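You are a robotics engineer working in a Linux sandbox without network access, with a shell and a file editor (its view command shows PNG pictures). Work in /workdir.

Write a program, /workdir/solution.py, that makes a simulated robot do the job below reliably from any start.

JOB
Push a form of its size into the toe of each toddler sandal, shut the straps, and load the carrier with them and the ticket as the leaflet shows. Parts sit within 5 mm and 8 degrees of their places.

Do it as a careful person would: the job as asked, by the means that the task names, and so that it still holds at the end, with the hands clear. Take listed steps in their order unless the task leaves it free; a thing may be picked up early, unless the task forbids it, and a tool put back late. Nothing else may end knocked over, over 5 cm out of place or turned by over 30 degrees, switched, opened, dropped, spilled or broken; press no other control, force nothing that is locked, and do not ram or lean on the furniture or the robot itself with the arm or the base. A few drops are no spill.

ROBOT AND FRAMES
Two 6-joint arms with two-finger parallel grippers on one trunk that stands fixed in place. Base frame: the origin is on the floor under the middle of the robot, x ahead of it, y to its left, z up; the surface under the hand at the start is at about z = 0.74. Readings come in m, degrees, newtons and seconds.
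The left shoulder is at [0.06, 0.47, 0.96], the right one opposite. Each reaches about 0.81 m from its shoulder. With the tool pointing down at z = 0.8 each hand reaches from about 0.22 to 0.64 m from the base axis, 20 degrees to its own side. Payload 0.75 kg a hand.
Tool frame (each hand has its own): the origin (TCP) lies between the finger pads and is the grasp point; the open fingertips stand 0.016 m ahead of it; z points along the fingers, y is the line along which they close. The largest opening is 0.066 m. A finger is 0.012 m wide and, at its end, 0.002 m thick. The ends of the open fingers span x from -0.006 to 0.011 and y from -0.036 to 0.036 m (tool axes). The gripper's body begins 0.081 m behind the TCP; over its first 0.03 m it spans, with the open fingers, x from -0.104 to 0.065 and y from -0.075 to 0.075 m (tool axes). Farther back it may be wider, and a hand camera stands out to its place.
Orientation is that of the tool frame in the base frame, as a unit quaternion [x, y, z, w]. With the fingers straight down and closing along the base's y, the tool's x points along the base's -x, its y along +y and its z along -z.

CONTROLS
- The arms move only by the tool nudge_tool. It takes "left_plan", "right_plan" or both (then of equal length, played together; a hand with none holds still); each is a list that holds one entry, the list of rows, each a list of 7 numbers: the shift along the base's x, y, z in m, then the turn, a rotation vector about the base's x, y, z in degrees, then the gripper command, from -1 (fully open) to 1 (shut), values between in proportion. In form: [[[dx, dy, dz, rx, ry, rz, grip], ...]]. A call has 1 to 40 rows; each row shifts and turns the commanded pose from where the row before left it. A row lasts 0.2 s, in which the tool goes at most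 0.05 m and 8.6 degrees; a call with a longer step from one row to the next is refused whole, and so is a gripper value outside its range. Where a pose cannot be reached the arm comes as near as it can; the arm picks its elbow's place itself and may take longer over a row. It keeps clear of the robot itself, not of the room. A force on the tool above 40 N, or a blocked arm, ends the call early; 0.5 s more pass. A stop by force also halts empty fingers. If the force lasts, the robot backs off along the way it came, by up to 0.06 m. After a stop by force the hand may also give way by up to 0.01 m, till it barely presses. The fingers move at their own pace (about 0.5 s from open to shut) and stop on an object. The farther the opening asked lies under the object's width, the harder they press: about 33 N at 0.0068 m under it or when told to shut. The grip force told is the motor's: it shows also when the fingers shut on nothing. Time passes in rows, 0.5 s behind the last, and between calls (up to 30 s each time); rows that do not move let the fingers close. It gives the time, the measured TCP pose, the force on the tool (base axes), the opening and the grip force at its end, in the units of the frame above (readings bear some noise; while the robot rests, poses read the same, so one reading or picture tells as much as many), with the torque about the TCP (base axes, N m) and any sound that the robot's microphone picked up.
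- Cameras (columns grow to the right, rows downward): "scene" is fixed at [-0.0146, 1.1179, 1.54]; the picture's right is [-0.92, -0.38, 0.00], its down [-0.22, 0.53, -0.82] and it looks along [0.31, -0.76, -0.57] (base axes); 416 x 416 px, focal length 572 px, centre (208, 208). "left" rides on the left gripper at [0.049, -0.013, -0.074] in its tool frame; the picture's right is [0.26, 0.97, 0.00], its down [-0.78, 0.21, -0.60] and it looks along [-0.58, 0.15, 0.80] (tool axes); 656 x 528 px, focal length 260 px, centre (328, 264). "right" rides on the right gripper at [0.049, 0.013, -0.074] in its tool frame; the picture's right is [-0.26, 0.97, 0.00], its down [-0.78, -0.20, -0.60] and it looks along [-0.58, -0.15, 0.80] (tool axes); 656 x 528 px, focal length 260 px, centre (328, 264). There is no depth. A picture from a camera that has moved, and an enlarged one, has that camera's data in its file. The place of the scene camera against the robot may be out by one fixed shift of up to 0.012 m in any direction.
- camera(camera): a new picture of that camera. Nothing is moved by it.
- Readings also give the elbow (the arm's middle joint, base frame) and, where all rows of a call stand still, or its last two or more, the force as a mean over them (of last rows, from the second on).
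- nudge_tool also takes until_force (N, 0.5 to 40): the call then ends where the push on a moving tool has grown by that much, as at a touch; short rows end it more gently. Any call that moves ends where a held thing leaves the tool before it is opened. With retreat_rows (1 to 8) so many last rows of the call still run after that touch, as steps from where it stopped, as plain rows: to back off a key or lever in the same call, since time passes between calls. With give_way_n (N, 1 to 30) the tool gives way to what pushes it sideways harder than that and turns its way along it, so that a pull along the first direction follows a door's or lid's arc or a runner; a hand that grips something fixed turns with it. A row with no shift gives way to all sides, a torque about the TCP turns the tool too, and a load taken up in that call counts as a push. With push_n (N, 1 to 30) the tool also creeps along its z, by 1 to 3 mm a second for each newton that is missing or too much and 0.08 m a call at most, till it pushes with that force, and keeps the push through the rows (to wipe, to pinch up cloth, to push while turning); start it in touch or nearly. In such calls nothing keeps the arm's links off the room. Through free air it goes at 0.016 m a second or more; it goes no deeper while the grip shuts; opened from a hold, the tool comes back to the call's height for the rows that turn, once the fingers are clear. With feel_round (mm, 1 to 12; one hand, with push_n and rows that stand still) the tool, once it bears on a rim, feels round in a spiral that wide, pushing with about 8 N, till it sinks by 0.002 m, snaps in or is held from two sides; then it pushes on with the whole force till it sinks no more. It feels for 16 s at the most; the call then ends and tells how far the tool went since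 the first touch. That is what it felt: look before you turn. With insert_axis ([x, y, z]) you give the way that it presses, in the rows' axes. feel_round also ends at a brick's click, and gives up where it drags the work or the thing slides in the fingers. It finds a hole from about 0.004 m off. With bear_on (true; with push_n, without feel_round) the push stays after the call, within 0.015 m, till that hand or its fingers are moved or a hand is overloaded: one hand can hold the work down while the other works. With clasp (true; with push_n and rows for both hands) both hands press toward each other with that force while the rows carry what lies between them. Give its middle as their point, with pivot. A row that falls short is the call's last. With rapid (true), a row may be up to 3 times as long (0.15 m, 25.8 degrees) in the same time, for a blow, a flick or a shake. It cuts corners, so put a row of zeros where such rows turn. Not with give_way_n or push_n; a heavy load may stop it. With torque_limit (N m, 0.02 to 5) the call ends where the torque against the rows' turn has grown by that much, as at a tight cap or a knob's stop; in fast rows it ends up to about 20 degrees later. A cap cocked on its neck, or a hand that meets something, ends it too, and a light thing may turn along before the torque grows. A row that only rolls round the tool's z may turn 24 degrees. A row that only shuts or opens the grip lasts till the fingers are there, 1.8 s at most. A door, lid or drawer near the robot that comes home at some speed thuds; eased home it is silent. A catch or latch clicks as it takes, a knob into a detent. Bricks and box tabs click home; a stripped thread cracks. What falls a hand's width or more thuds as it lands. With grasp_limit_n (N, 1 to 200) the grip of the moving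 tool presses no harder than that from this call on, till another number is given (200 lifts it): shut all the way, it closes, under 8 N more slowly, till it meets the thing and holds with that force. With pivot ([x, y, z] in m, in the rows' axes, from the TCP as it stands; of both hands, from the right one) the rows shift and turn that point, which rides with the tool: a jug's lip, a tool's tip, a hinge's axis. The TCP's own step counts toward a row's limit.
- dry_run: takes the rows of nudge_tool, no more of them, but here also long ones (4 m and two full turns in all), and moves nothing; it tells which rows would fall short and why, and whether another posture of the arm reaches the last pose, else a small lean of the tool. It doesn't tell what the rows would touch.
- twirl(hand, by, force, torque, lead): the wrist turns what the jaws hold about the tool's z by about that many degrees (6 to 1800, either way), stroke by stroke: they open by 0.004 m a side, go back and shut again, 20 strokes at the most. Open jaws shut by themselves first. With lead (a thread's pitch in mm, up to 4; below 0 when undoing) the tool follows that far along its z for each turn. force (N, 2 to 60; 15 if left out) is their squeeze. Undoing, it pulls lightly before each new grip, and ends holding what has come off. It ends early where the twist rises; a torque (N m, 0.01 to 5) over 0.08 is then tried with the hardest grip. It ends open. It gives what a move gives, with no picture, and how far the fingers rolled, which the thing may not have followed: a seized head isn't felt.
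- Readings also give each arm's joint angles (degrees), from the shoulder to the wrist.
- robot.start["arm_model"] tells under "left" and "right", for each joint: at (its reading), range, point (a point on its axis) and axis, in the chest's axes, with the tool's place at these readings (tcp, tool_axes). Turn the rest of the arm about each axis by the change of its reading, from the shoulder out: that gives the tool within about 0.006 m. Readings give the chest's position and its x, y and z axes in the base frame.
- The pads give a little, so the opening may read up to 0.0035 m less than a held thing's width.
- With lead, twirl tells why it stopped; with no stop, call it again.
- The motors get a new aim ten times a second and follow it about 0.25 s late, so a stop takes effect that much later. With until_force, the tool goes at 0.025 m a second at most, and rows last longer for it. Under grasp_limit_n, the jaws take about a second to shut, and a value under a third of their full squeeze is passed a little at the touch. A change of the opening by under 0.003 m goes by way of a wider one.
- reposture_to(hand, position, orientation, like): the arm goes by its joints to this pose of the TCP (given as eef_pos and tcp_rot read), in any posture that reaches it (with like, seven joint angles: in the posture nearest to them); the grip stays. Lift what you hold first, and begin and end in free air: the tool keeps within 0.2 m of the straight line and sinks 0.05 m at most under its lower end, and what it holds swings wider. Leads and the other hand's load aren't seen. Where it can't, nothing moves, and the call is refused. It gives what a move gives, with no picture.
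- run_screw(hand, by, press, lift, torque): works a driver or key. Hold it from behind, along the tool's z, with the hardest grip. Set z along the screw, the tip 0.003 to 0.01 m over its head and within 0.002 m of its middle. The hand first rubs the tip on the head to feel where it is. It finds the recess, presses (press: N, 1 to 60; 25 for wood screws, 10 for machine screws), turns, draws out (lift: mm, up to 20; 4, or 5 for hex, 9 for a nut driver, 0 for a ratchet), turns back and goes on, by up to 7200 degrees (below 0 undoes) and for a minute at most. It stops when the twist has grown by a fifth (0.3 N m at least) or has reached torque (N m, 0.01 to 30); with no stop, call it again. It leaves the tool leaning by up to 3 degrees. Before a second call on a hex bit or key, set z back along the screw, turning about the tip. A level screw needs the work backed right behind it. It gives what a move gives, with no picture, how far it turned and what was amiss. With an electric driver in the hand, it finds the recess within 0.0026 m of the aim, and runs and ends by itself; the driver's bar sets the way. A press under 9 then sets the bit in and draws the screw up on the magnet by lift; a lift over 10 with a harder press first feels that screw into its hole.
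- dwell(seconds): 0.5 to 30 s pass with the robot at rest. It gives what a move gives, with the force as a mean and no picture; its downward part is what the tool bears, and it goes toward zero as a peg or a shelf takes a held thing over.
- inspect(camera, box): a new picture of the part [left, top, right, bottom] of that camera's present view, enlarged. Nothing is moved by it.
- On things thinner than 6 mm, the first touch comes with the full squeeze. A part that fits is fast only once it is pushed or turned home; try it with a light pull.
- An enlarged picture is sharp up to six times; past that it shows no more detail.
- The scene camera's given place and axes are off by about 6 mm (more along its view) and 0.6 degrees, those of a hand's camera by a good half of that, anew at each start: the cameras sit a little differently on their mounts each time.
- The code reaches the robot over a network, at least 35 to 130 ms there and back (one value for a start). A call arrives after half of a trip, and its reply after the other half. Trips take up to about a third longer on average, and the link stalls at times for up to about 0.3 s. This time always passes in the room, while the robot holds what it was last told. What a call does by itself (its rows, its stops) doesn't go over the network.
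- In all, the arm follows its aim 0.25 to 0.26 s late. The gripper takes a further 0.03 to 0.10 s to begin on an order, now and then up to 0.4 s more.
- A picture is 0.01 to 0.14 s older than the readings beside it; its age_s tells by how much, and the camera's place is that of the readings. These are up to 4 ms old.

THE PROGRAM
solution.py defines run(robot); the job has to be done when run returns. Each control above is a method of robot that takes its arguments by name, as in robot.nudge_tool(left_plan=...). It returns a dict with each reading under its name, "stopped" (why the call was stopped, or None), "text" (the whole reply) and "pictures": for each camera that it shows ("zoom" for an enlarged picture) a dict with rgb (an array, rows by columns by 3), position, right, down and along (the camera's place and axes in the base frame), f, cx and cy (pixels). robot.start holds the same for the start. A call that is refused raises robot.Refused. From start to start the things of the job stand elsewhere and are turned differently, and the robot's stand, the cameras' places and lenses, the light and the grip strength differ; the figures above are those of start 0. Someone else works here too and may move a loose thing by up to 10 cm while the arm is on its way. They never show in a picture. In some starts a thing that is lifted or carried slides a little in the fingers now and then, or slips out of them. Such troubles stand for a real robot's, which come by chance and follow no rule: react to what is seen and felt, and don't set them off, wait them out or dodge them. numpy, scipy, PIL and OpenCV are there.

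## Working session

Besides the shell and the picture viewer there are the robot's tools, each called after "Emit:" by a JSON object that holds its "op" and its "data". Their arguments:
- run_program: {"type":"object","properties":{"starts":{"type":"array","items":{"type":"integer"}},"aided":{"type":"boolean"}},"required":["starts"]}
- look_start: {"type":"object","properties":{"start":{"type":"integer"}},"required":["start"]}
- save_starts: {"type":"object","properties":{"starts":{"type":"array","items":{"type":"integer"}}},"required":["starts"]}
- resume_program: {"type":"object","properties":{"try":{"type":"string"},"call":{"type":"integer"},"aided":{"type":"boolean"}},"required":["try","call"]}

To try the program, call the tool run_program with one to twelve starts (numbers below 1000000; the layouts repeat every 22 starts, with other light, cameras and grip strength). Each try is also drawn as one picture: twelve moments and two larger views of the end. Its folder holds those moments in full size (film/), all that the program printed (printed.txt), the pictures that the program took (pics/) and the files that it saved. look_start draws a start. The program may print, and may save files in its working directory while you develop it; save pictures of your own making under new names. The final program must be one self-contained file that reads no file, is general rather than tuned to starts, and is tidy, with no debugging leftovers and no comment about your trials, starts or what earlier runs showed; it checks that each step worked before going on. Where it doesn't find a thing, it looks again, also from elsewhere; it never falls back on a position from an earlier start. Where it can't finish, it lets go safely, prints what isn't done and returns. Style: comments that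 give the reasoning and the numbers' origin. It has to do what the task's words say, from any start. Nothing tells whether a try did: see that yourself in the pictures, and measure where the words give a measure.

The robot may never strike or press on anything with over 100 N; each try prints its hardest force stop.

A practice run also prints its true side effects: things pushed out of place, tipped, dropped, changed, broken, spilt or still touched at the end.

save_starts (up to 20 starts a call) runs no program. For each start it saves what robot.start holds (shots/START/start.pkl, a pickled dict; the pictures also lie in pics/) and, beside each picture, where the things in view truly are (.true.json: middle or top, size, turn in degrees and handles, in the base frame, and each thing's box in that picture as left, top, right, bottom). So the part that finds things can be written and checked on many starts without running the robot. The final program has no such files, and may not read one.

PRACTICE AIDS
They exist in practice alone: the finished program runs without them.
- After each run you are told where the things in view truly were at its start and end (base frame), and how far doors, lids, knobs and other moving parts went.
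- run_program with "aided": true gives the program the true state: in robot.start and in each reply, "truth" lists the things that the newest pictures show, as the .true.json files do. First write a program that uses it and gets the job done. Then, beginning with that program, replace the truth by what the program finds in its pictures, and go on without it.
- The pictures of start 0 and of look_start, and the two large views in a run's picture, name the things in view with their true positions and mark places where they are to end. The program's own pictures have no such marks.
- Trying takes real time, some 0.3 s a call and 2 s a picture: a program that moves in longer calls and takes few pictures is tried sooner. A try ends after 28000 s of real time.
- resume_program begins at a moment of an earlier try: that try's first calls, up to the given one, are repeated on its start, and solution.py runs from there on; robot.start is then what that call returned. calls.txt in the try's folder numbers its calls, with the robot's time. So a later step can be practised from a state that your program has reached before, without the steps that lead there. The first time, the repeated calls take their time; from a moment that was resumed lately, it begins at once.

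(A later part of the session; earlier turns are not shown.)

```bash
cd /workdir && cat src/p7_plan.py
```

```text
# ---------------------------------------------------------------- planning

# Choices are made by cost: 1 is about a 20 degree tilt of the hand, a joint at the end of its range, or 3.5 mm of room.
STOP_COST = 3           # of putting a thing down on the way, to take it up anew
SLIP_COST = 11          # of lifting a form high by its sloping walls
CLEAR_HEIGHT = 0.125    # above the table: over the open straps, which are the tallest things
CARRYING_HEIGHT = 0.014
PUSHING_OPENING = 0.004     # the two fingers together are then as wide as the flat part of a form's lip
FORM_ATTITUDES = [(roll * DEG, pitch * DEG) for roll in (16, 9, 0, -7, 22) for pitch in (9, 0, 18, -7)]


def risk(room):
    """The cost of passing something this closely; the hand's scatter is about a millimetre."""
    return 10 * np.exp(-np.maximum(room, -0.01) / (1.5 * MM))


def strain(arm, ways):
    """For each row of poses, a cost for coming near the ends of the working range; infinite beyond them."""
    margin = arm.margin(ways).min(axis=-1)
    return np.where(margin > 0.5 * DEG, np.exp(-margin / (4 * DEG)), np.inf)


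def approach(T):
    """The way out from a hold: up till the tips are free, then back along the fingers, so that the camera sees the thing."""
    return np.stack([T, raised(T, 0.012), raised(T, 0.025), backed(raised(T, 0.025), 0.04)], axis=-3)


def way_out(solid, T, obstacles, axes, rise):
    """Climb from T in small steps, each time stepping aside (along `axes`) to where there is most room.

    Returns the poses and the least room on the way. Backward, it is the way in.
    """
    sidesteps = np.array(list(itertools.product((0, -2, 2, -4, -6), (0, -1, 1), [3.0]))) * MM
    penalty = 0.12 * np.linalg.norm(sidesteps[:, :2], axis=1)
    way, least = [T], solid.room(T, obstacles, 0.012)
    while way[-1][2, 3] < T[2, 3] + rise and least > -2 * MM:
        options = np.repeat(way[-1][None], len(sidesteps), axis=0)
        options[:, :3, 3] += sidesteps @ axes.T
        room = solid.room(options, obstacles, 0.008)
        best = np.argmax(room - penalty)
        way.append(options[best])
        least = min(least, room[best])
    return way, least


def first_touch(solid, T, direction, beads):
    """The pose at which the solid first touches the beads, coming along the direction through T."""
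    line = np.array([shifted(T, step * np.asarray(direction)) for step in np.arange(-0.03, 0.02, 0.5 * MM)])
    return line[np.argmin(np.maximum(solid.room(line, beads, 0.003), 0))]


def spread_out(poses, points):
    """Where the points lie, seen from above, with each of the poses."""
    return points @ poses[:, :2, :3].transpose(0, 2, 1) + poses[:, None, :2, 3]


def within(corners, points, margin):
    """Whether the points lie in the convex hull of the corners, seen from above and widened by the margin."""
    edges = ConvexHull(corners[:, :2]).equations
    return np.all(points[..., :2] @ edges[:, :2].T + edges[:, 2] < margin, axis=-1)


def slants(headings, leans, sides):
    """Hand orientations (from angles in degrees) with their costs."""
    return [(pointing(heading * DEG, lean * DEG, side * DEG), abs(lean - 10) / 50 + abs(side) / 40)
            for heading, lean, side in itertools.product(headings, leans, sides)]


def tip_ways(pose, points, orientations):
    """For each of the (orientation, cost), the poses that lead the fingertips along points of the frame `pose`, and the costs."""
    hands = np.array([tips_at(np.zeros(3), R) for R, _ in orientations])
    return pose @ np.array([frame(point) for point in points]) @ hands[:, None], [cost for _, cost in orientations]


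class Planner:
    """Chooses arms, holds and ways, from where the things are believed to be."""

    def __init__(self, arms):
        self.arms, self.carrier, self.stand, self.ticket = arms, Carrier(), Stand(), Ticket()
        self.sandals = [Sandal(*key) for key in Carrier.pockets]
        self.forms = [Form(sandal.size) for sandal in self.sandals]
        self.load = []                  # what rides on the carrier
        self.leaflet_foot = np.inf
        self.floor = None               # points where things have stood: between them there is surely table

    @property
    def things(self):
        return [thing for thing in [self.carrier, self.stand, self.ticket, *self.sandals, *self.forms] if thing.pose is not None]

    def obstacles(self, *without, near=None):
        """Beads of the things. Those off the carrier were mostly seen only from afar, so they are given 4 mm more."""
        found = np.vstack([np.zeros((0, 4))] + [thing.beads + (0, 0, 0, 4 * MM * (thing not in self.load + [self.carrier]))
                                                for thing in self.things if thing not in without])
        return found if near is None else found[np.linalg.norm(found[:, :3] - near[:3, 3], axis=1) < 0.3]

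    def forms_for(self, sandal):
        return [form for form in self.forms if form.size == sandal.size and form.pose is not None]

    def support(self, points):
        """The height of the table or the plate under the points."""
        local = (points[..., :2] - self.carrier.pose[:2, 3]) @ self.carrier.pose[:2, :2]
        return TABLE + PLATE_TOP * np.all(np.abs(local) < PLATE_HALF, axis=-1)

    def laid(self, form):
        """An upright form as it comes to rest where it is: as low as it can, with part of its rim perhaps on the plate."""
        pose, rim = flat(*form.pose[:2, 3], yaw_of(form.pose)), form.rim
        heights = self.support(apply(pose, rim)) - TABLE
        z, along, across = linprog((1, -5 * MM, 0), -np.c_[np.ones(len(rim)), rim[:, :2]], -heights, bounds=(None, None)).x
        return form.at(pose @ frame((0, 0, z), rot(1, -np.arcsin(along)) @ rot(0, np.arcsin(across))))

    def move_carrier(self, pose):
        pose = flat(*pose[:2, 3], yaw_of(pose))     # made anew, lest rounding errors compound
        for thing in self.load:
            thing.pose = pose @ inv(self.carrier.pose) @ thing.pose
        self.carrier.pose = pose

    @contextlib.contextmanager
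    def supposing(self):
        """Try out changes to the things, and undo them afterward."""
        before, load = [(thing, dict(vars(thing))) for thing in self.things], list(self.load)
        try:
            yield
        finally:
            self.load = load
            for thing, state in before:
                thing.__dict__ = state

    # -- getting about

    def past_leaflet(self, solid, poses):
        """How far the solid sticks out beyond a plane that leans back by 25 degrees, in front of the leaflet."""
        normal = np.array([1, 0, -np.tan(25 * DEG)])
        levels = normal @ np.asarray(poses)[..., :3, :]
        return (levels[..., :3] @ solid.corners.T).max(axis=-1) + levels[..., 3] - normal @ (self.leaflet_foot, 0, TABLE)

    def overhead(self, arm, solid, T, height):
        """Poses from T up to where the solid is `height` above the table, then back from the leaflet."""
        up = raised(T, max(TABLE + height - solid.lowest(T), 0))
        inward = unit((arm.shoulder - up[:3, 3]) * (1, 1, 0))
        up = next((U for U in (shifted(up, inward * step) for step in (0, 0.01, 0.025, 0.05)) if arm.margin(U) > 0), up)
        return [up, shifted(up, (-max(self.past_leaflet(solid, up) + 0.015, 0), 0, 0))]

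    def route(self, arm, solid, start, goal, obstacles, least_height, clearance):
        """Joint angles up, across and down to the goal, no higher than it takes to pass everything; None if there is no way."""
        for height in np.arange(least_height, 0.3, 0.012):
            out, back = (self.overhead(arm, solid, T, height) for T in (start, goal))
            try:
                legs = arm.straight_path(start, out, 0.015), arm.straight_path(goal, [goal] + back, 0.015)
            except Failed:
                continue
            across = arm.joint_path(legs[0][-1], legs[1][-1])
            poses = np.array([arm.tool_pose(q) for q in across])
            # A blend of joint angles rises or dips on the way; where the arm allows, that is evened out.
            even, heights = poses.copy(), solid.lowest(poses)
            even[:, 2, 3] += np.linspace(heights[0], heights[-1], len(poses)) - heights
            if arm.margin(even).min() > 0:
                across, poses = list(arm.solve(even)), even
            if (solid.lowest(poses).min() > TABLE + least_height - 0.007 and self.past_leaflet(solid, poses).max() < 0.005
                    and solid.room(poses, obstacles).min() > clearance):
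                return legs[0] + across + legs[1][-2::-1]
        return None

    def carrying_route(self, arm, thing, hold, goal):
        """The route on which a slip would do least harm.

        What falls under 3 cm stays upright. So the thing is turned and brought near while it is low over free
        table, and only then lifted over what is in the way.
        """
        solid, obstacles = hand(arm.opening).joined(thing.solid, inv(hold)), self.obstacles(thing)

        def leg(start, end):
            return self.route(arm, solid, start, end, obstacles, CARRYING_HEIGHT, 0.012)

        def harm(path):
            poses = [arm.tool_pose(q) for q in path]
            motion = [np.dot(gap(*pair), (1, 0.3)) for pair in zip(poses, poses[1:])]
            return motion @ np.interp(solid.lowest(poses[1:]) - TABLE, (0.03, 0.06), (0.15, 1))

        here, there = arm.goal @ inv(hold), goal @ inv(hold)
        places = here[:2, 3] + box(np.arange(-0.3, 0.31, 0.03), np.arange(-0.6, 0.61, 0.03), [0])[:, :2]
        halts = np.array([flat(*place, yaw_of(there), TABLE + CARRYING_HEIGHT) for place in places[within(self.floor, places, 0)]]) @ hold
        halts = halts[arm.margin(halts) > 2 * DEG]
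        detours = np.linalg.norm(halts[:, None, :2, 3] - [arm.goal[:2, 3], goal[:2, 3]], axis=-1)
        halts, detours = (array[solid.room(halts, obstacles) > 0.014] for array in (halts, detours))
        chosen = {index for weights in [(0.2, 1), (1, 1), (1, 0.2)] for index in np.argsort(detours @ weights)[:4]}
        legs = [(leg(arm.goal, halts[index]), leg(halts[index], goal)) for index in chosen]
        return min(filter(None, [leg(arm.goal, goal)] + [first + last for first, last in legs if first and last]), key=harm, default=None)

    def viewpoints(self, arm, target, distance, headings=range(-180, 180, 15)):
        """Reachable tool poses, high above the things, whose camera sees the target well clear of the fingers.

        Returns the poses and the lines of sight.
        """
        mount, solid = arm.camera_mount(), hand(FULL_OPENING)
        turns = np.array([R for R, _ in slants(headings, range(-45, 31, 10), range(-30, 31, 10))])
        sights = turns @ mount[:3, :3] @ unit(np.array([0, -0.4, 1]))
        poses = np.array([frame(target - distance * sight - R @ mount[:3, 3], R) for R, sight in zip(turns, sights)])
        usable = ((arm.margin(poses) > 3 * DEG) & (solid.lowest(poses) > TABLE + CLEAR_HEIGHT)
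                  & (self.past_leaflet(solid, poses) < -0.015))
        return poses[usable], sights[usable]

    # -- carrying things

    def reach_costs(self, thing, poses):
        """The cost of each arm (second last axis) and hold (last axis) with the thing at the poses, were it alone."""
        holds = poses[..., None, :, :] @ thing.holds
        ways = np.stack([holds, raised(holds, 0.07), approach(holds)[..., -1, :, :]], axis=-3)
        tips = TIP_EDGE @ np.swapaxes(holds[..., :3, :3], -1, -2) + holds[..., None, :3, 3]
        clear = (BODY.lowest(holds) > TABLE + 8 * MM) & np.all(tips[..., 2] > self.support(tips), axis=-1)
        return np.stack([np.where(clear, strain(arm, ways), np.inf) for arm in self.arms], axis=-2) + thing.hold_costs / 2

    def accesses(self, thing, pose, wanted=True):
        """For each arm and hold, the cost of taking the thing up from this pose or putting it down there."""
        costs = np.where(wanted, self.reach_costs(thing, pose), np.inf)
        usable = np.isfinite(costs).any(axis=0)
        obstacles = np.vstack([self.obstacles(thing, near=pose), thing.at(pose).beads])
        room = hand(thing.approach_opening).room(approach(pose @ thing.holds[usable]), obstacles, 0.012).min(axis=1, initial=1)
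        costs[:, usable] += np.where(room > 1.5 * MM, risk(room), np.inf)
        return costs

    def stops(self, thing):
        """Free places to put a thing down on the way, and the room round them."""
        poses = np.array([flat(x, y, yaw * DEG) for x in np.arange(0.24, 0.7, 0.025) for y in np.arange(-0.55, 0.56, 0.025)
                          for yaw in range(0, 360, 30)]) @ frame(-thing.middle * (1, 1, 0))
        feet = spread_out(poses, thing.solid.corners[ConvexHull(thing.solid.corners[:, :2]).vertices])
        poses = poses[within(self.floor, feet, 0.01).all(axis=1) & (feet[..., 0].max(axis=1) < self.leaflet_foot - 0.02)]
        on_plate = self.support(poses[:, :3, 3]) > TABLE
        poses, on_top = poses[~on_plate], raised(poses[on_plate], PLATE_TOP)
        # For a sandal, the carrier's top may be the only free place that both arms reach.
        on_top = on_top[self.stands_level(thing, on_top)] if isinstance(thing, Sandal) else self.props(thing)
        others = np.vstack([self.obstacles(thing, self.carrier)[::3], self.carrier.holder_beads])
        room = np.r_[thing.solid.room(poses, self.obstacles(thing)[::3], 0.04), thing.solid.room(on_top, others, 0.04)]
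        return np.r_[poses, on_top][room > 0.012], room[room > 0.012]

    def props(self, form):
        """Poses in which a form leans with its nose on the edge of the plate; its widest place is then 6 mm off the table."""
        edge = 12 * MM * form.scale
        leant = frame((0, 0, PLATE_TOP), rot(1, -np.arcsin(PLATE_TOP / (edge + FORM_FOOT * form.scale * MM)))) @ frame((-edge, 0, 0))
        return np.array([self.carrier.pose @ frame(R=rot(2, k * np.pi / 2)) @ frame((-PLATE_HALF[k % 2], along, 0)) @ leant
                         for k in range(4) for along in np.linspace(-1, 1, 25) * (PLATE_HALF[1 - k % 2] - 0.04)])

    def stands_level(self, sandal, poses):
        """Whether the plate between the pockets bears the sole for 20 mm on all sides of its middle."""
        sole = box(np.linspace(-70, 70, 21), np.linspace(-28, 28, 7), [0]) * sandal.scale * MM
        points = spread_out(inv(self.carrier.pose) @ poses, sole)
        borne = np.all(np.abs(points) < PLATE_HALF - 0.005, axis=-1)
        for other in self.sandals:
            borne &= ~within(apply(Carrier.pockets[other.size, other.foot], other.parts[0][::2]), points, 0.006)
        reaches = np.where(borne[..., None], sole[:, :2] @ rounded(0, 330, 12, 2).T, 0)
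        return reaches.max(axis=1).min(axis=1) > 0.02

    def transfer(self, thing, goals):
        """How to bring the thing to its use, given what each arm and hold costs there.

        Returns the cost, the arm and the hold to take it with, and where to put it down on the way (or None).
        """
        picks = self.accesses(thing, thing.pose)
        cost, choice, stop = (picks + goals).min(), picks + goals, None
        if cost > picks.min() + goals.min() + STOP_COST:
            stops, room = self.stops(thing)
            extra = STOP_COST + thing.haul_cost * np.linalg.norm(stops[:, :3, 3] - thing.pose[:3, 3], axis=1) + (0.04 - room) / 0.03
            there = self.reach_costs(thing, stops)
            least = (picks + there).min(axis=(1, 2)) + (there + goals).min(axis=(1, 2)) + extra
            for k in np.argsort(least)[:200]:
                if least[k] > cost - 0.2:
                    break
                there = self.accesses(thing, stops[k], np.isfinite(picks) | np.isfinite(goals))
                total = (picks + there).min() + (there + goals).min() + extra[k]
                if total < cost:
                    cost, choice, stop = total, picks + there, stops[k]
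        arm, index = np.unravel_index(choice.argmin(), choice.shape)
        return cost, self.arms[arm], thing.holds[index], stop

    def insertion(self, arm, form, sandal, hold, limit=15):
        """The cheapest way to bring a held form into the mouth of the toe: (cost, tool poses from the release upward).

        The fingers have to pass between the heel wall's posts and the open strap, which takes the hand
        rolled away from the strap or leaning well back. The form is let go 3 mm above the footbed.
        """
        best = limit, None
        solid = hand(form.width + 2 * MM).joined(form.solid, inv(hold))
        obstacles = self.obstacles(form, near=sandal.pose)
        for roll, pitch in FORM_ATTITUDES:
            R = rot(1, pitch) @ rot(0, -sandal.foot * roll)
            height = FOOTBED * sandal.scale * MM + 3 * MM - solid.lowest(frame(R=R) @ hold)
            releases = np.array([sandal.pose @ frame(((nose - FORM_HALF_LENGTH) * sandal.scale * MM, y * MM, height), R) @ hold
                                 for nose in (34, 37, 40, 43) for y in (0, -1.5, 1.5)])
            if arm.margin(releases[0]) < 0 or BODY.lowest(releases[0]) < TABLE + PLATE_TOP + 5 * MM:
                continue
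            room = solid.room(releases, obstacles, 0.006)
            fuss = abs(roll) / (20 * DEG) + abs(pitch) / (30 * DEG)
            if 2 * risk(room.max()) + fuss > best[0]:
                continue
            way, room = way_out(solid, releases[room.argmax()], obstacles, sandal.pose[:3, :3], 0.054)
            cost = 2 * risk(room) + fuss + strain(arm, way[::3] + [raised(way[-1], 0.02)])
            if cost < best[0]:
                best = cost, way
        return best if best[1] else (np.inf, None)

    def insertions(self, form, sandal):
        """For each arm and hold, the cost of the insertion that it allows; those far above the best of their kind are left out."""
        costs = np.full((len(self.arms), len(form.holds)), np.inf)
        firm = np.array([form.is_firm(hold) for hold in form.holds])
        for index, k in itertools.product(np.argsort(form.hold_costs), range(len(self.arms))):
            limit = min(costs[:, firm == firm[index]].min() + STOP_COST + 1, 15)
            costs[k, index] = self.insertion(self.arms[k], form, sandal, form.holds[index], limit)[0]
        return costs + SLIP_COST * ~firm

    # -- strokes with the fingertips

    def stroke(self, ways, costs, opening, obstacles, onward=(0, 0, 0)):
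        """The cheapest of the ways (rows of tool poses): (cost, arm, poses).

        The arm must also be able to go `onward` from the last pose, and to lift off.
        """
        last = shifted(ways[:, -1:], onward)
        ends = np.concatenate([raised(ways[:, :1], 0.03), ways, last, raised(last, 0.06)], axis=1)
        costs = np.array([strain(arm, ends) for arm in self.arms]) + costs
        costs[:, BODY.lowest(ways).min(axis=1) < TABLE + PLATE_TOP + 5 * MM] = np.inf
        best = np.inf, None, None
        for index in np.argsort(costs.min(axis=0))[:80]:
            if costs[:, index].min() >= best[0]:
                break
            room = hand(opening).room(ways[index], obstacles, 0.012).min()
            if (cost := costs[:, index].min() + risk(room)) < best[0]:
                best = cost, self.arms[costs[:, index].argmin()], ways[index]
        return best

    def form_stroke(self, sandal, form):
        """Down between the heel wall and the form (3 poses), then on to home along the line from its lip to the toe's tip.

        There is only room to go down with the fingers leaning over the form. But so they would bear down on its
        lip and swing it round, so they lean the other way as they start to push.
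        """
        x, y, _ = apply(inv(sandal.pose) @ form.pose, mm(-FORM_HALF_LENGTH, 0, 0) * sandal.scale) / sandal.scale / MM
        tip = FORM_HOME + FORM_HALF_LENGTH
        line = sandal.pose @ frame(mm(tip, 0, 0) * sandal.scale, rot(2, np.arctan2(-y, tip - x))) @ frame(mm(-tip, 0, 0) * sandal.scale)
        x = min(x, -17)
        tips = mm((x - 3, 0, 72), (x - 4, 0, 53), (x - 6.5, 0, 42), (x, 0, 39), (x + 8, 0, 37),
                  *np.linspace((x + 16, 0, 37), (6, 0, 37), 4)) * sandal.scale
        ways, costs = [], []
        for turned, entry, lean, side in itertools.product((0, 1), range(-35, 16, 10), range(-15, 36, 10), range(-15, 16, 5)):
            # The finger is a wedge: its two edges slope by 21 and 11 degrees. Leans are taken from its middle line.
            leans = np.r_[[entry] * 3, np.array([0.6, 0.25]) * (entry - lean) + lean, [lean] * 4] + (-5 if turned else 5)
            turns = [rot(0, side * DEG) @ leaning(angle * DEG, turned) for angle in leans]
            ways.append([line @ frame(tip - R @ TIP_EDGE[turned], R) for tip, R in zip(tips, turns)])
            costs.append(max(15 - lean, 0) / 10 + abs(lean - entry) / 80 + abs(side) / 10)
        costs += risk(hand(PUSHING_OPENING).room(np.array(ways)[:, 2], form.beads, 0.012))
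        obstacles = np.vstack([sandal.beads, self.obstacles(form, sandal, near=sandal.pose)])
        obstacles[:len(sandal.body_beads), 3] -= 2 * MM     # a brush against the heel wall only shifts the sandal in its pocket
        return self.stroke(np.array(ways), costs, PUSHING_OPENING, obstacles)

    def side_stroke(self, sandal, form, side):
        """Down beside the lip of a form that lies askew in the toe, on its left (side 1) or its right (-1)."""
        x, y, _ = apply(inv(sandal.pose) @ form.pose, mm(6 - FORM_HALF_LENGTH, 0, 0) * sandal.scale)
        orientations = slants(range(0, 360, 30), range(-20, 41, 10), range(-30, 31, 10))
        ways, costs = zip(*(tip_ways(sandal.pose, mm((0, side * out, 75), (0, side * out, 55), (0, side * out, 38)) * sandal.scale + (x, y, 0),
                                     orientations) for out in (20, 25)))
        return self.stroke(np.concatenate(ways), np.concatenate(costs), 0, np.vstack([form.beads, self.obstacles(near=sandal.pose)]))

    def strap_stroke(self, sandal):
        """Down outside the strap, then round its hinge with it, to just over its crown as it lies shut."""
        arc = [HINGE + radius * np.array([np.cos(angle * DEG), np.sin(angle * DEG)])
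               for angle, radius in [(52, 68), (70, 66), (90, 65), (110, 64), (125, 64)]]
        outside = 96 + 0.8 * max(sandal.strap - STRAP_OPEN, 0) / DEG
        line = np.array([(outside, 110), (outside, 74), *arc, (-6, 68)])
        tips = np.c_[np.full(len(line), np.mean(STRAP_EDGES)), line * (-sandal.foot, 1)] * sandal.scale * MM
        obstacles = np.vstack([self.obstacles(sandal, near=sandal.pose), sandal.beads[:len(sandal.body_beads)]])
        return self.stroke(*tip_ways(sandal.pose, tips, slants(range(0, 360, 30), range(-20, 51, 10), range(-30, 31, 10))), 0, obstacles)

    def carrier_stroke(self, shift):
        """Push the carrier at its end by a shift (in its own frame); two open fingers keep it from turning."""
        swept = np.array([self.carrier.pose @ frame(share * shift) @ inv(self.carrier.pose) for share in (0.5, 1)])
        others = self.obstacles(self.carrier, *self.load)
        if min(thing.solid.room(swept @ thing.pose, others).min() for thing in [self.carrier] + self.load) < 0.008:
            return np.inf, None, None
        edge = -shift / abs(shift[1]) * PLATE_HALF[1] + (0, 0, 0.005)       # in line with the carrier's middle
        clear = mm(0, -np.sign(shift[1]), 0)
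        tips = [edge + 22 * clear + (0, 0, z) for z in (0.09, 0.06, 0.035, 0.015, 0)] + [edge + 12 * clear]
        return self.stroke(*tip_ways(self.carrier.pose, tips, slants((-90, 90), range(-40, 46, 5), (-3, 0, 3))), FULL_OPENING,
                           self.obstacles(self.carrier), self.carrier.pose[:3, :3] @ (shift - 10 * clear))

    # -- where the carrier should stand

    def seating_cost(self, sandal):
        goals = self.accesses(sandal, self.carrier.place_of(sandal))
        return goals.min() + max(self.transfer(sandal, goals)[0] - 3 * STOP_COST, 0) if goals.min() < np.inf else np.inf

    def stuffing_cost(self, sandal):
        """The cost of all that is to be done to the sandal once it is in its pocket."""
        with self.supposing():
            sandal.pose, sandal.strap = self.carrier.place_of(sandal), sandal.strap_rest
            self.load.append(sandal)
            form = Form(sandal.size, sandal.pose @ frame(mm(-8, 0, FOOTBED * sandal.scale)))
            taking = min((self.accesses(other, other.pose).min() for other in self.forms_for(sandal)), default=0)
            return taking + self.insertions(form, sandal).min() + self.form_stroke(sandal, form)[0] + self.strap_stroke(sandal)[0]

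    def ticket_plan(self):
        """The cost, the arm, the hold and the ticket's pose in the holder; it may face either way."""
        picks = self.accesses(self.ticket, self.ticket.pose)
        places = [self.carrier.pose @ Carrier.slot @ turn for turn in (np.eye(4), HALF_TURN)]
        costs = np.array([picks + self.accesses(self.ticket, place) for place in places])
        place, arm, index = np.unravel_index(costs.argmin(), costs.shape)
        return costs.min(), self.arms[arm], self.ticket.holds[index], inv(self.carrier.pose) @ places[place]

    def best_shift(self, cost_of, easy):
        """How far to push the carrier along, if the next stage is not easy where it stands.

        Between the arms, the far side of the table is at the very end of their reach.
        """
        best, best_shift = cost_of(), None
        for length, slant, way in itertools.product((25, 50, 75, 100, 130), (0, -0.25, 0.25), (1, -1)) if best > easy else []:
            shift = mm(slant, way, 0) * length
            cost = 1 + 15 * length * MM + 2 * abs(slant)
            if cost + easy / 2 < best and (self.carrier.pose[:3, :3] @ shift)[0] < 0.008:       # not toward the leaflet
                cost += self.carrier_stroke(shift)[0]
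                with self.supposing():
                    self.move_carrier(self.carrier.pose @ frame(shift))
                    if cost + easy / 2 < best and (cost := cost + cost_of()) < best:
                        best, best_shift = cost, shift
        return best_shift
```

```bash
cd /workdir && cat src/p6_things.py
```

```text
# ---------------------------------------------------------------- room to move

TIP_EDGE = mm((-4, 0, 16), (8, 0, 16))


class Solid:
    """A union of convex parts, kept as their face planes."""

    def __init__(self, parts=()):
        self.corners, self.faces = np.vstack([np.zeros((0, 3)), *parts]), []
        for part in parts:
            planes = ConvexHull(part).equations
            alike = np.triu(planes[:, :3] @ planes[:, :3].T > 0.997, 1).any(axis=0)
            self.faces.append(planes[~alike].astype(np.float32))

    def joined(self, other, pose):
        both = Solid()
        both.corners = np.vstack([self.corners, apply(pose, other.corners)])
        both.faces = self.faces + [(planes @ inv(pose)).astype(np.float32) for planes in other.faces]
        return both

    def lowest(self, poses):
        poses = np.asarray(poses)
        return (poses[..., 2, :3] @ self.corners.T).min(axis=-1) + poses[..., 2, 3]

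    def room(self, poses, beads, enough=0.03):
        """At each pose, the distance to the nearest of the beads (x, y, z, radius), up to `enough`."""
        shape, poses = np.shape(poses)[:-2], np.reshape(poses, (-1, 4, 4))
        room = np.full(len(poses), enough)
        low, high = self.corners.min(axis=0) - enough, self.corners.max(axis=0) + enough
        for first in range(0, len(poses), 50):
            some = poses[first:first + 50]
            local = ((beads[:, :3] - some[:, None, :3, 3]) @ some[:, :3, :3]).astype(np.float32)
            which, bead = np.nonzero(np.all((local > low) & (local < high), axis=-1))
            points = np.vstack([local[which, bead].T, np.ones(len(bead), np.float32)])
            distances = np.min([(planes @ points).max(axis=0) for planes in self.faces], axis=0)
            np.minimum.at(room, first + which, distances - beads[bead, 3])
        return room.reshape(shape)


@functools.lru_cache(None)
def hand_solid(opening_mm):
    fingers = finger_parts(opening_mm * MM)
    return Solid([piece for finger in fingers for piece in (finger[:8], finger[4:])] + HAND_BODY)


def hand(opening):
    return hand_solid(round(opening / MM))


BODY = Solid(HAND_BODY)


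def beads(line, radius, step):
    """Balls (x, y, z, radius) strung along a polyline."""
    points = resample(np.asarray(line, float), step, closed=False)
    return np.c_[points, np.full(len(points), radius)]


def ring(half_x, half_y, z):
    return [(x * half_x, y * half_y, z) for x, y in [(1, 1), (-1, 1), (-1, -1), (1, -1), (1, 1)]]


def tips_at(point, R):
    """The tool's pose with the lower corner of the fingertips' edge at the point; near upright, its middle."""
    share = np.clip(0.5 - 3 * R[2, 0], 0, 1)
    return frame(point - R @ (TIP_EDGE[0] + share * (TIP_EDGE[1] - TIP_EDGE[0])), R)


def leaning(lean, turned):
    """The tips swung toward +x by `lean`, with the hand's camera facing +x or, if `turned`, -x."""
    return pointing(np.pi, -lean) if turned else pointing(0, lean)


def awkwardness(lean, turned):
    """A hand is best tilted some 20 degrees with its camera underneath: the long bracket is then out of the way."""
    return abs((-lean if turned else lean) - 20 * DEG) / (40 * DEG)


# ---------------------------------------------------------------- things

class Thing:
    """Something on the table: its outline, beads that fill it for clearances, and the holds it offers.

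    A hold is a tool pose in the thing's frame. `colours` tests for the thing and for its background.
    `pale` and `deep` are points that look whitish and that do not; they tell its two ends apart.
    """
    name, pose, parts, own_beads, colours, pale, deep = "", None, (), None, None, None, None
    holds, hold_costs = None, None
    play = np.r_[3 * MM, 1 * MM, 3 * MM, 0.06, 0.15, 0.1]       # how it may shift and turn between the pads (tool axes)
    rest = 0.0      # the height of its origin above what it stands on
    stances = [np.eye(4)]       # the ways in which it may stand
    haul_cost = 1   # of carrying it a metre to a stop
    reaches = 9, 6, 4, 2        # how far (mm) its edges are sought in the rounds of a fit

    def offer(self, holds):
        """Of these (hold, cost), keep those in which the hand's body is well off the table."""
        self.holds, self.hold_costs = map(np.array, zip(*(entry for entry in holds if BODY.lowest(entry[0]) > 8 * MM)))

    @property
    def beads(self):
        return np.c_[apply(self.pose, self.own_beads[:, :3]), self.own_beads[:, 3]]

    @property
    def outlines(self):
        """Sets of convex parts whose silhouettes show, each with the tests for the colours inside and outside."""
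        return [(self.parts, self.colours)]

    @property
    def bulk(self):
        return self.parts

    @property
    def placed(self):
        return [apply(self.pose, part) for part in self.bulk]

    @property
    def middle(self):
        corners = np.vstack(self.parts)
        return (corners.min(axis=0) + corners.max(axis=0)) / 2

    @property
    def radius(self):
        return np.linalg.norm(np.vstack(self.bulk) - self.middle, axis=1).max()

    def solid(self):
        return Solid(self.bulk)

    def squeeze(self, hold):
        return self.grip_force

    def colours_in(self, views, points):
        return np.vstack([view.colours_at(apply(self.pose, points)) for view in views])

    def evidence(self, views):
        """What speaks for this pose besides the silhouette."""
        if self.pale is None:
            return 0
        pale, deep = (self.colours_in(views, points).min(axis=1) for points in (self.pale, self.deep))
        return 0.4 * (pale.mean() - deep.mean()) if len(pale) and len(deep) else 0

    def at(self, pose):
        moved = copy.copy(self)
        moved.pose = pose
        return moved


WALL_PINCHES = [(2.62, 15), (1.7, 33)]     # places along COLLAR, and the angle at which the wall lies between the pads


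class Sandal(Thing):
    approach_opening, grip_force, held_opening = 0.026, 200, (0.002, 0.009)
    play = np.r_[2 * MM, 1 * MM, 2 * MM, 0.02, 0.04, 0.06]

    def __init__(self, size, foot, pose=None):
        self.size, self.foot, self.pose, self.scale = size, foot, pose, SCALE[size]
        self.name = f"sandal {size} {'L' if foot > 0 else 'R'}"
        self.parts, self.strap = sandal_parts(size, foot), STRAP_OPEN
        # On the carrier, the open strap of a right sandal leans on the left one.
        self.strap_rest, self.strap_stop = (STRAP_OPEN, 125 * DEG) if foot > 0 else (92 * DEG, 96 * DEG)
        self.form = None                            # the form in it, with its pose in the sandal's frame
        self.stuffed = self.latched = False         # whether its form is known to be home, and its strap to have caught
        self.colours = SANDAL_COLOUR[size], is_ground
        collar = COLLAR(np.linspace(-3, 3, 25))
        seam = at_height(collar * (1.113, 0.98, 1) + (4.1, 0, 0), 16.6)
        arch = rounded(0, 180, 25, 3.65, 2.2)
        lines = [beads(collar, 3, 4), beads([collar[0], seam[0]], 3, 3), beads([collar[-1], seam[-1]], 3, 3),
                 beads((2 * collar + seam) / 3, 1.5, 7), beads((collar + 2 * seam) / 3, 1.5, 7),
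                 beads([(-80, 0, 36), (-92, 0, 43)], 6, 5),                                     # pull tab
                 *[beads([(0, y, 19), (18, y, 19)], 2.5, 4) for y in (-35, 35)],                # hinge and catch
                 beads(np.c_[np.full(25, VAMP_EDGE + 1), arch * (34, 37.5) + (0, 13.6)], 1.7, 3)]
        self.pale = collar * self.scale * MM
        self.deep = np.vstack([box((-40, -20, 0), (-12, 12), [FOOTBED]), box((62, 68), (-12, 0, 12), [32])]) * self.scale * MM
        sole, toe = self.parts[:2]
        self.piping = [(self.pale[k:k + 3, None] + 3 * self.scale * MM * BALL).reshape(-1, 3) for k in range(0, 24, 2)]
        self.piping += strips(toe.reshape(-1, 13, 3), 2)
        self.body_beads = np.vstack([np.vstack(lines) * self.scale * MM,
                                     np.c_[np.vstack([sole[30:90], toe[:-13:2]]), np.zeros(132)]])
        # One finger inside the heel wall and one outside, 16 mm down from its edge: a thin wall between
        # flat pads can take the full squeeze, and neither strap nor toe is covered.
        # The pads' middle is 2 mm toward the camera. With the camera behind the heel, it sees more of the sandal.
        holds = []
        for (place, heading), side, lean, turned in itertools.product(WALL_PINCHES, (1, -1), np.arange(-50, 51, 10) * DEG, (0, 1)):
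            pinched = frame(COLLAR(-side * place) * self.scale * MM - mm(0, 0, 8), rot(2, side * heading * DEG) @ leaning(lean, turned))
            holds.append((pinched @ frame(mm(-2, 0, -7)), awkwardness(lean, turned) + 1.5 * (place < 2) + 2 * turned))
        self.offer(holds)

    @property
    def own_beads(self):
        line = strap_points(self.size, self.foot, self.strap, np.vstack([STRAP_LINE, STRAP_TAB]))
        return np.vstack([self.body_beads] + [beads(line + mm(x * self.scale, 0, 0), 1.5 * MM, 4 * MM) for x in (-9.5, 0, 9.5)])

    @property
    def form_home(self):
        return self.pose @ frame(mm(FORM_HOME, 0, FOOTBED) * self.scale)

    @property
    def outlines(self):
        """The yellow pair's cream piping hardly shows against the table, but well against the inside."""
        return super().outlines + [(self.piping, (is_pale, is_deep))] * (self.size == 21)

    @property
    def bulk(self):
        return self.parts + strap_parts(self.size, self.foot, self.strap)

    def strap_angle(self, views):
        """How far the strap is open, to about 6 degrees. In red light it is bright, but for a stripe along its outside."""
        line = resample(STRAP_LINE[2:], 3, closed=False)

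        def score(angle):
            middle = strap_points(self.size, self.foot, angle, line)
            outward = np.cross(np.gradient(middle, axis=0), (self.foot, 0, 0))
            total = 0
            for view in views:
                outside = np.sum((apply(inv(self.pose), view.pose[:3, 3]) - middle) * outward, axis=1) > 0
                across = np.array([(-8.5, 8.5, -13.5, 0 if facing else 13.5) for facing in outside]) * self.scale * MM
                pixels = view.project(apply(self.pose, middle[:, None] + across[..., None] * (1, 0, 0)))
                seen = lookup(view.fingers, pixels.reshape(-1, 2)).reshape(-1, 4).max(axis=1) == 0
                total += np.nansum(sample(view.image, pixels)[seen, :, 0].clip(0.4, 0.8) @ (1, 1, -1, -1))
            return total

        return max(np.arange(0, self.strap_stop + DEG, 2 * DEG), key=score)


class Form(Thing):
    colours, haul_cost = (is_black, is_not_black), 12

    def __init__(self, size, pose=None):
        self.size, self.pose, self.scale, self.name = size, pose, SCALE[size], f"form {size}"
        shell = form_shell(size)
        self.parts, self.width = strips(shell, 2), 0.0516 * self.scale
        self.solid = Solid([shell.reshape(-1, 3)])
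        self.rim = resample(np.r_[shell[:, 0], shell[::-1, -1]], 2 * MM, closed=False)
        self.approach_opening = self.width + 0.013
        self.held_opening = 0.7 * self.width, self.width + 0.002
        self.pale = box((-34, -31, -28), (-3, 0, 3), [33]) * self.scale * MM        # the size label
        self.deep = box((22, 26, 30), (-4, 0, 4), [14]) * self.scale * MM
        self.own_beads = np.vstack([np.c_[self.solid.corners, np.zeros(len(self.solid.corners))], beads(shell[-1], 0, 2.5 * MM)])
        # Across the widest place. On the table the tips end just above the rim, on walls that slope by 27 degrees;
        # friction alone keeps the form in, and only if the hand leans so that the pads' corners bite.
        # Propped up, it lets them reach past the rim, which is a firm hold.
        leans = [(2, lean, max(30 - abs(lean), 0) / 8) for lean in range(-45, 46, 5) if abs(lean) >= 15]
        leans += [(-4.5, lean, 0) for lean in range(-45, 21, 5)]
        self.offer((tips_at(mm(-4 * self.scale, 0, z), leaning(lean * DEG, turned)), awkwardness(lean * DEG, turned) + doubt)
                   for z, lean, doubt in leans for turned in (0, 1) if awkwardness(lean * DEG, turned) < 1.05)

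    @property
    def outlines(self):
        return [(self.parts, (is_glossy_black, is_not_black))] + Label(self.size).outlines

    def allow_for_falls(self):
        """It stands on its rim, but after a fall it may also rest on its open rear or on its back."""
        turns = [frame(R=rot(1, -angle * DEG)) for angle in (0, 64, 195)]
        self.stances = [raised(turn, -self.solid.lowest(turn)) for turn in turns]

    @staticmethod
    def is_firm(hold):
        return apply(hold, TIP_EDGE)[:, 2].min() < 0

    def squeeze(self, hold):
        """On the sloping walls, a hard squeeze would shoot the form out of the fingers."""
        return 15 if self.is_firm(hold) else 8


class Label(Thing):
    """The size label on a form's lip, in the form's frame. It is all that shows well of a form in the toe."""
    name, colours, reaches = "label", (is_pale, is_glossy_black), (2, 1, 0.7)

    def __init__(self, size):
        self.parts = [FORM_LABEL * SCALE[size] * MM]


class Ticket(Thing):
    """The origin is at the middle of the lower edge, x square to the card. Both faces are printed alike."""
    name, approach_opening, grip_force, held_opening = "ticket", FULL_OPENING, 12, (0.038, 0.056)
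    parts, rest = [box((-1, 1), (-27, 27), (0, 75)) * MM], 0.0075      # in its stand
    own_beads = np.vstack([beads([(0, -26, z), (0, 26, z)], 1, 6) for z in np.linspace(1, 74, 12)]) * MM

    def __init__(self, pose=None):
        self.pose, self.colours = pose, (is_orange, is_not_orange)
        # By the side edges: only so can the hand lie back toward its shoulder, which the far stand needs.
        # Where it has to come at a skew, it reaches as far past the middle as the farther edge lies.
        self.offer((frame(mm(0, 0, z), pointing((face + skew) * DEG, lean * DEG)) @ frame(mm(0, 0, max(27 * np.sin(abs(skew) * DEG) - 3, 0))),
                    (skew / 10) ** 2 + abs(lean - 40) / 40 + (z - 62) / 10)
                   for face in (0, 180) for skew in range(-30, 31, 5) for lean in range(10, 71, 5) for z in (62, 69))

    def evidence(self, views):
        """Blue shows round its foot: the stand, or the carrier."""
        colours = self.colours_in(views, box((-20, 20), (-35, 35), [0]) * MM)
        return 0.5 * is_plate(colours).mean() - 0.1 if len(colours) else 0


class Stand(Thing):
    name = "ticket stand"
    colours = is_plate, is_table
    parts = [box((-25, 25), (-40, 40), (0, 8)) * MM, box((-9, 9), (-32, 32), (0, 24)) * MM]
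    own_beads = np.vstack([beads(ring(25, 40, 8), 0, 7), beads(ring(9, 32, 24), 0, 7)]) * MM


SLOT_DEPTH = 0.016      # of the ticket's stand and of its holder


class Holder(Thing):
    """The white block on the carrier that takes the ticket; the origin is at the bottom of its slot."""
    name, colours, parts = "ticket holder", (is_grey, is_plate), [box((-9, 9), (-32, 32), (0, 16)) * MM]


class Carrier(Thing):
    name, colours = "carrier", (is_plate, is_bare)
    # Where the sandals' origins and the ticket's lower edge belong, measured in calibrated close-ups.
    pockets = {(24, 1): frame(mm(-12, 157.5, 7)), (24, -1): frame(mm(-12, 45.5, 7)),
               (21, 1): frame(mm(-20.2, -58, 7)), (21, -1): frame(mm(-20.2, -158.5, 7))}
    slot = frame(mm(90.1, -108.1, 12))
    parts = [np.vstack([at_height(plate_outline()[0][::2], z) for z in (0, PLATE_TOP)]), apply(slot, Holder.parts[0])]
    own_beads = np.vstack([beads(ring(108, 210, 12), 0, 7), beads(ring(9, 32, 16) + slot[:3, 3] / MM, 0, 5)]) * MM

    @property
    def holder_beads(self):
        return self.beads[self.own_beads[:, 2] > PLATE_TOP + MM]

    def place_of(self, sandal):
        return self.pose @ self.pockets[sandal.size, sandal.foot]


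# ---------------------------------------------------------------- finding things

class Patch:
    """What a view shows round a point, redrawn as a map on the level plane through it."""

    def __init__(self, view, centre, cells, cell, hiding):
        self.eye, self.level, self.cell = view.pose[:3, 3], centre[2], cell
        self.size, self.corner = np.array([cells, cells]), centre[:2] - cells * cell / 2
        x, y = np.meshgrid(*(self.corner[:, None] + (np.arange(cells) + 0.5) * cell))
        pixels = view.project(np.dstack([x, y, np.full_like(x, self.level)]))
        self.seen = lookup(view.fingers, pixels.reshape(-1, 2)).reshape(cells, cells) + covered(self, hiding) == 0
        self.colours = np.nan_to_num(sample(view.image, pixels))

    def project(self, points):
        rays = points - self.eye
        return (self.eye[:2] + rays[:, :2] * (self.level - self.eye[2]) / np.minimum(rays[:, 2:], -0.01) - self.corner) / self.cell


def search(views, guesses, slack, hiding=()):
    """Slide the silhouette of each guess (a thing at a pose; all about one place) over the views, by up to `slack`.

    Returns each guess's best (score, thing), the best first. A silhouette that is full of the thing's
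    colour in all views, with none of it round about, scores 1.
    """
    first = guesses[0]
    cell, centre = first.radius / 30, apply(first.pose, first.middle)
    border = int(slack / cell) + 1
    patches = [Patch(view, centre, 90 + 2 * border, cell, hiding) for view in views]
    maps = [[(test(patch.colours) & patch.seen).astype(np.float32) for test in first.colours] for patch in patches]
    found = []
    for thing in guesses:
        scores, shown, parts = 0, 0, thing.placed
        for patch, (own, ground) in zip(patches, maps):
            inside = covered(patch, parts)[border:-border, border:-border].astype(np.float32)
            around = cv2.dilate(inside, np.ones((11, 11), np.uint8)) - inside
            inside, around = inside / max(inside.sum(), 1), around / max(around.sum(), 1)
            scores += cv2.matchTemplate(own - ground / 2, inside, cv2.TM_CCORR) - cv2.matchTemplate(own, around, cv2.TM_CCORR)
            shown += np.sum(inside * patch.seen[border:-border, border:-border])
        _, score, _, at = cv2.minMaxLoc(scores / max(shown, 0.4))
        thing = thing.at(shifted(thing.pose, np.r_[np.subtract(at, border) * cell, 0]))
        found.append((score + thing.evidence(views), thing))
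    return sorted(found, key=lambda entry: -entry[0])


def shown(view, thing):
    """The share of the thing that is in the picture and not behind the fingers."""
    return np.mean(lookup(view.fingers, view.project(thing.beads[:, :3])) == 0)


def blobs(view, thing):
    """Where on the table there are patches of the thing's colour that are about as large as it."""
    mask = (thing.colours[0](cv2.GaussianBlur(view.image, (0, 0), 1)) & (view.fingers == 0)).astype(np.uint8)
    _, _, stats, centres = cv2.connectedComponentsWithStats(cv2.morphologyEx(mask, cv2.MORPH_CLOSE, np.ones((5, 5), np.uint8)))
    radius = thing.radius
    for area, place in zip(stats[1:, cv2.CC_STAT_AREA], view.on_plane(centres[1:], TABLE + thing.rest + thing.middle[2])):
        span = radius * view.focal / apply(inv(view.pose), place)[2]
        around = view.colours_at(at_height(place[:2] + (radius + 0.02) * rounded(0, 345, 24, 2), TABLE))
        # Only within the arms' reach, and not on the floor or on the robot's own platform.
        if (0.15 < area / span ** 2 < 5 and 0.2 < place[0] < 0.85 and abs(place[1]) < 0.7
                and np.sum(is_table(around) | is_plate(around)) > len(around) / 4):
            yield place[:2]


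def refine(views, thing, freedom=ON_TABLE, about=None, hiding=()):
    """Fit the thing to the views, and score the fit by area and edges: (score, thing)."""
    pose, share, _ = fit_outline(views, thing, thing.reaches, freedom, about, hiding)
    return search(views, [thing.at(pose)], 0, hiding)[0][0] + share / 2, thing.at(pose)


def identify(views, kinds, pose, turns=24):
    """Which of the kinds stands with its middle near the pose's origin, and how: the best few (score, thing)."""
    guesses = [thing.at(pose @ frame(R=rot(2, 2 * np.pi * k / turns)) @ shifted(stance, -apply(stance, thing.middle) * (1, 1, 0)))
               for thing in kinds for stance in thing.stances for k in range(turns)]
    distinct = []
    for score, thing in search(views, guesses, 0.03):
        if score > 0.3 and all(thing.name != other.name or gap(thing.pose, other.pose)[1] > 40 * DEG for other in distinct):
            distinct.append(thing)
    return [refine(views, thing) for thing in distinct[:2 + 2 * len(kinds[0].stances)]]
```

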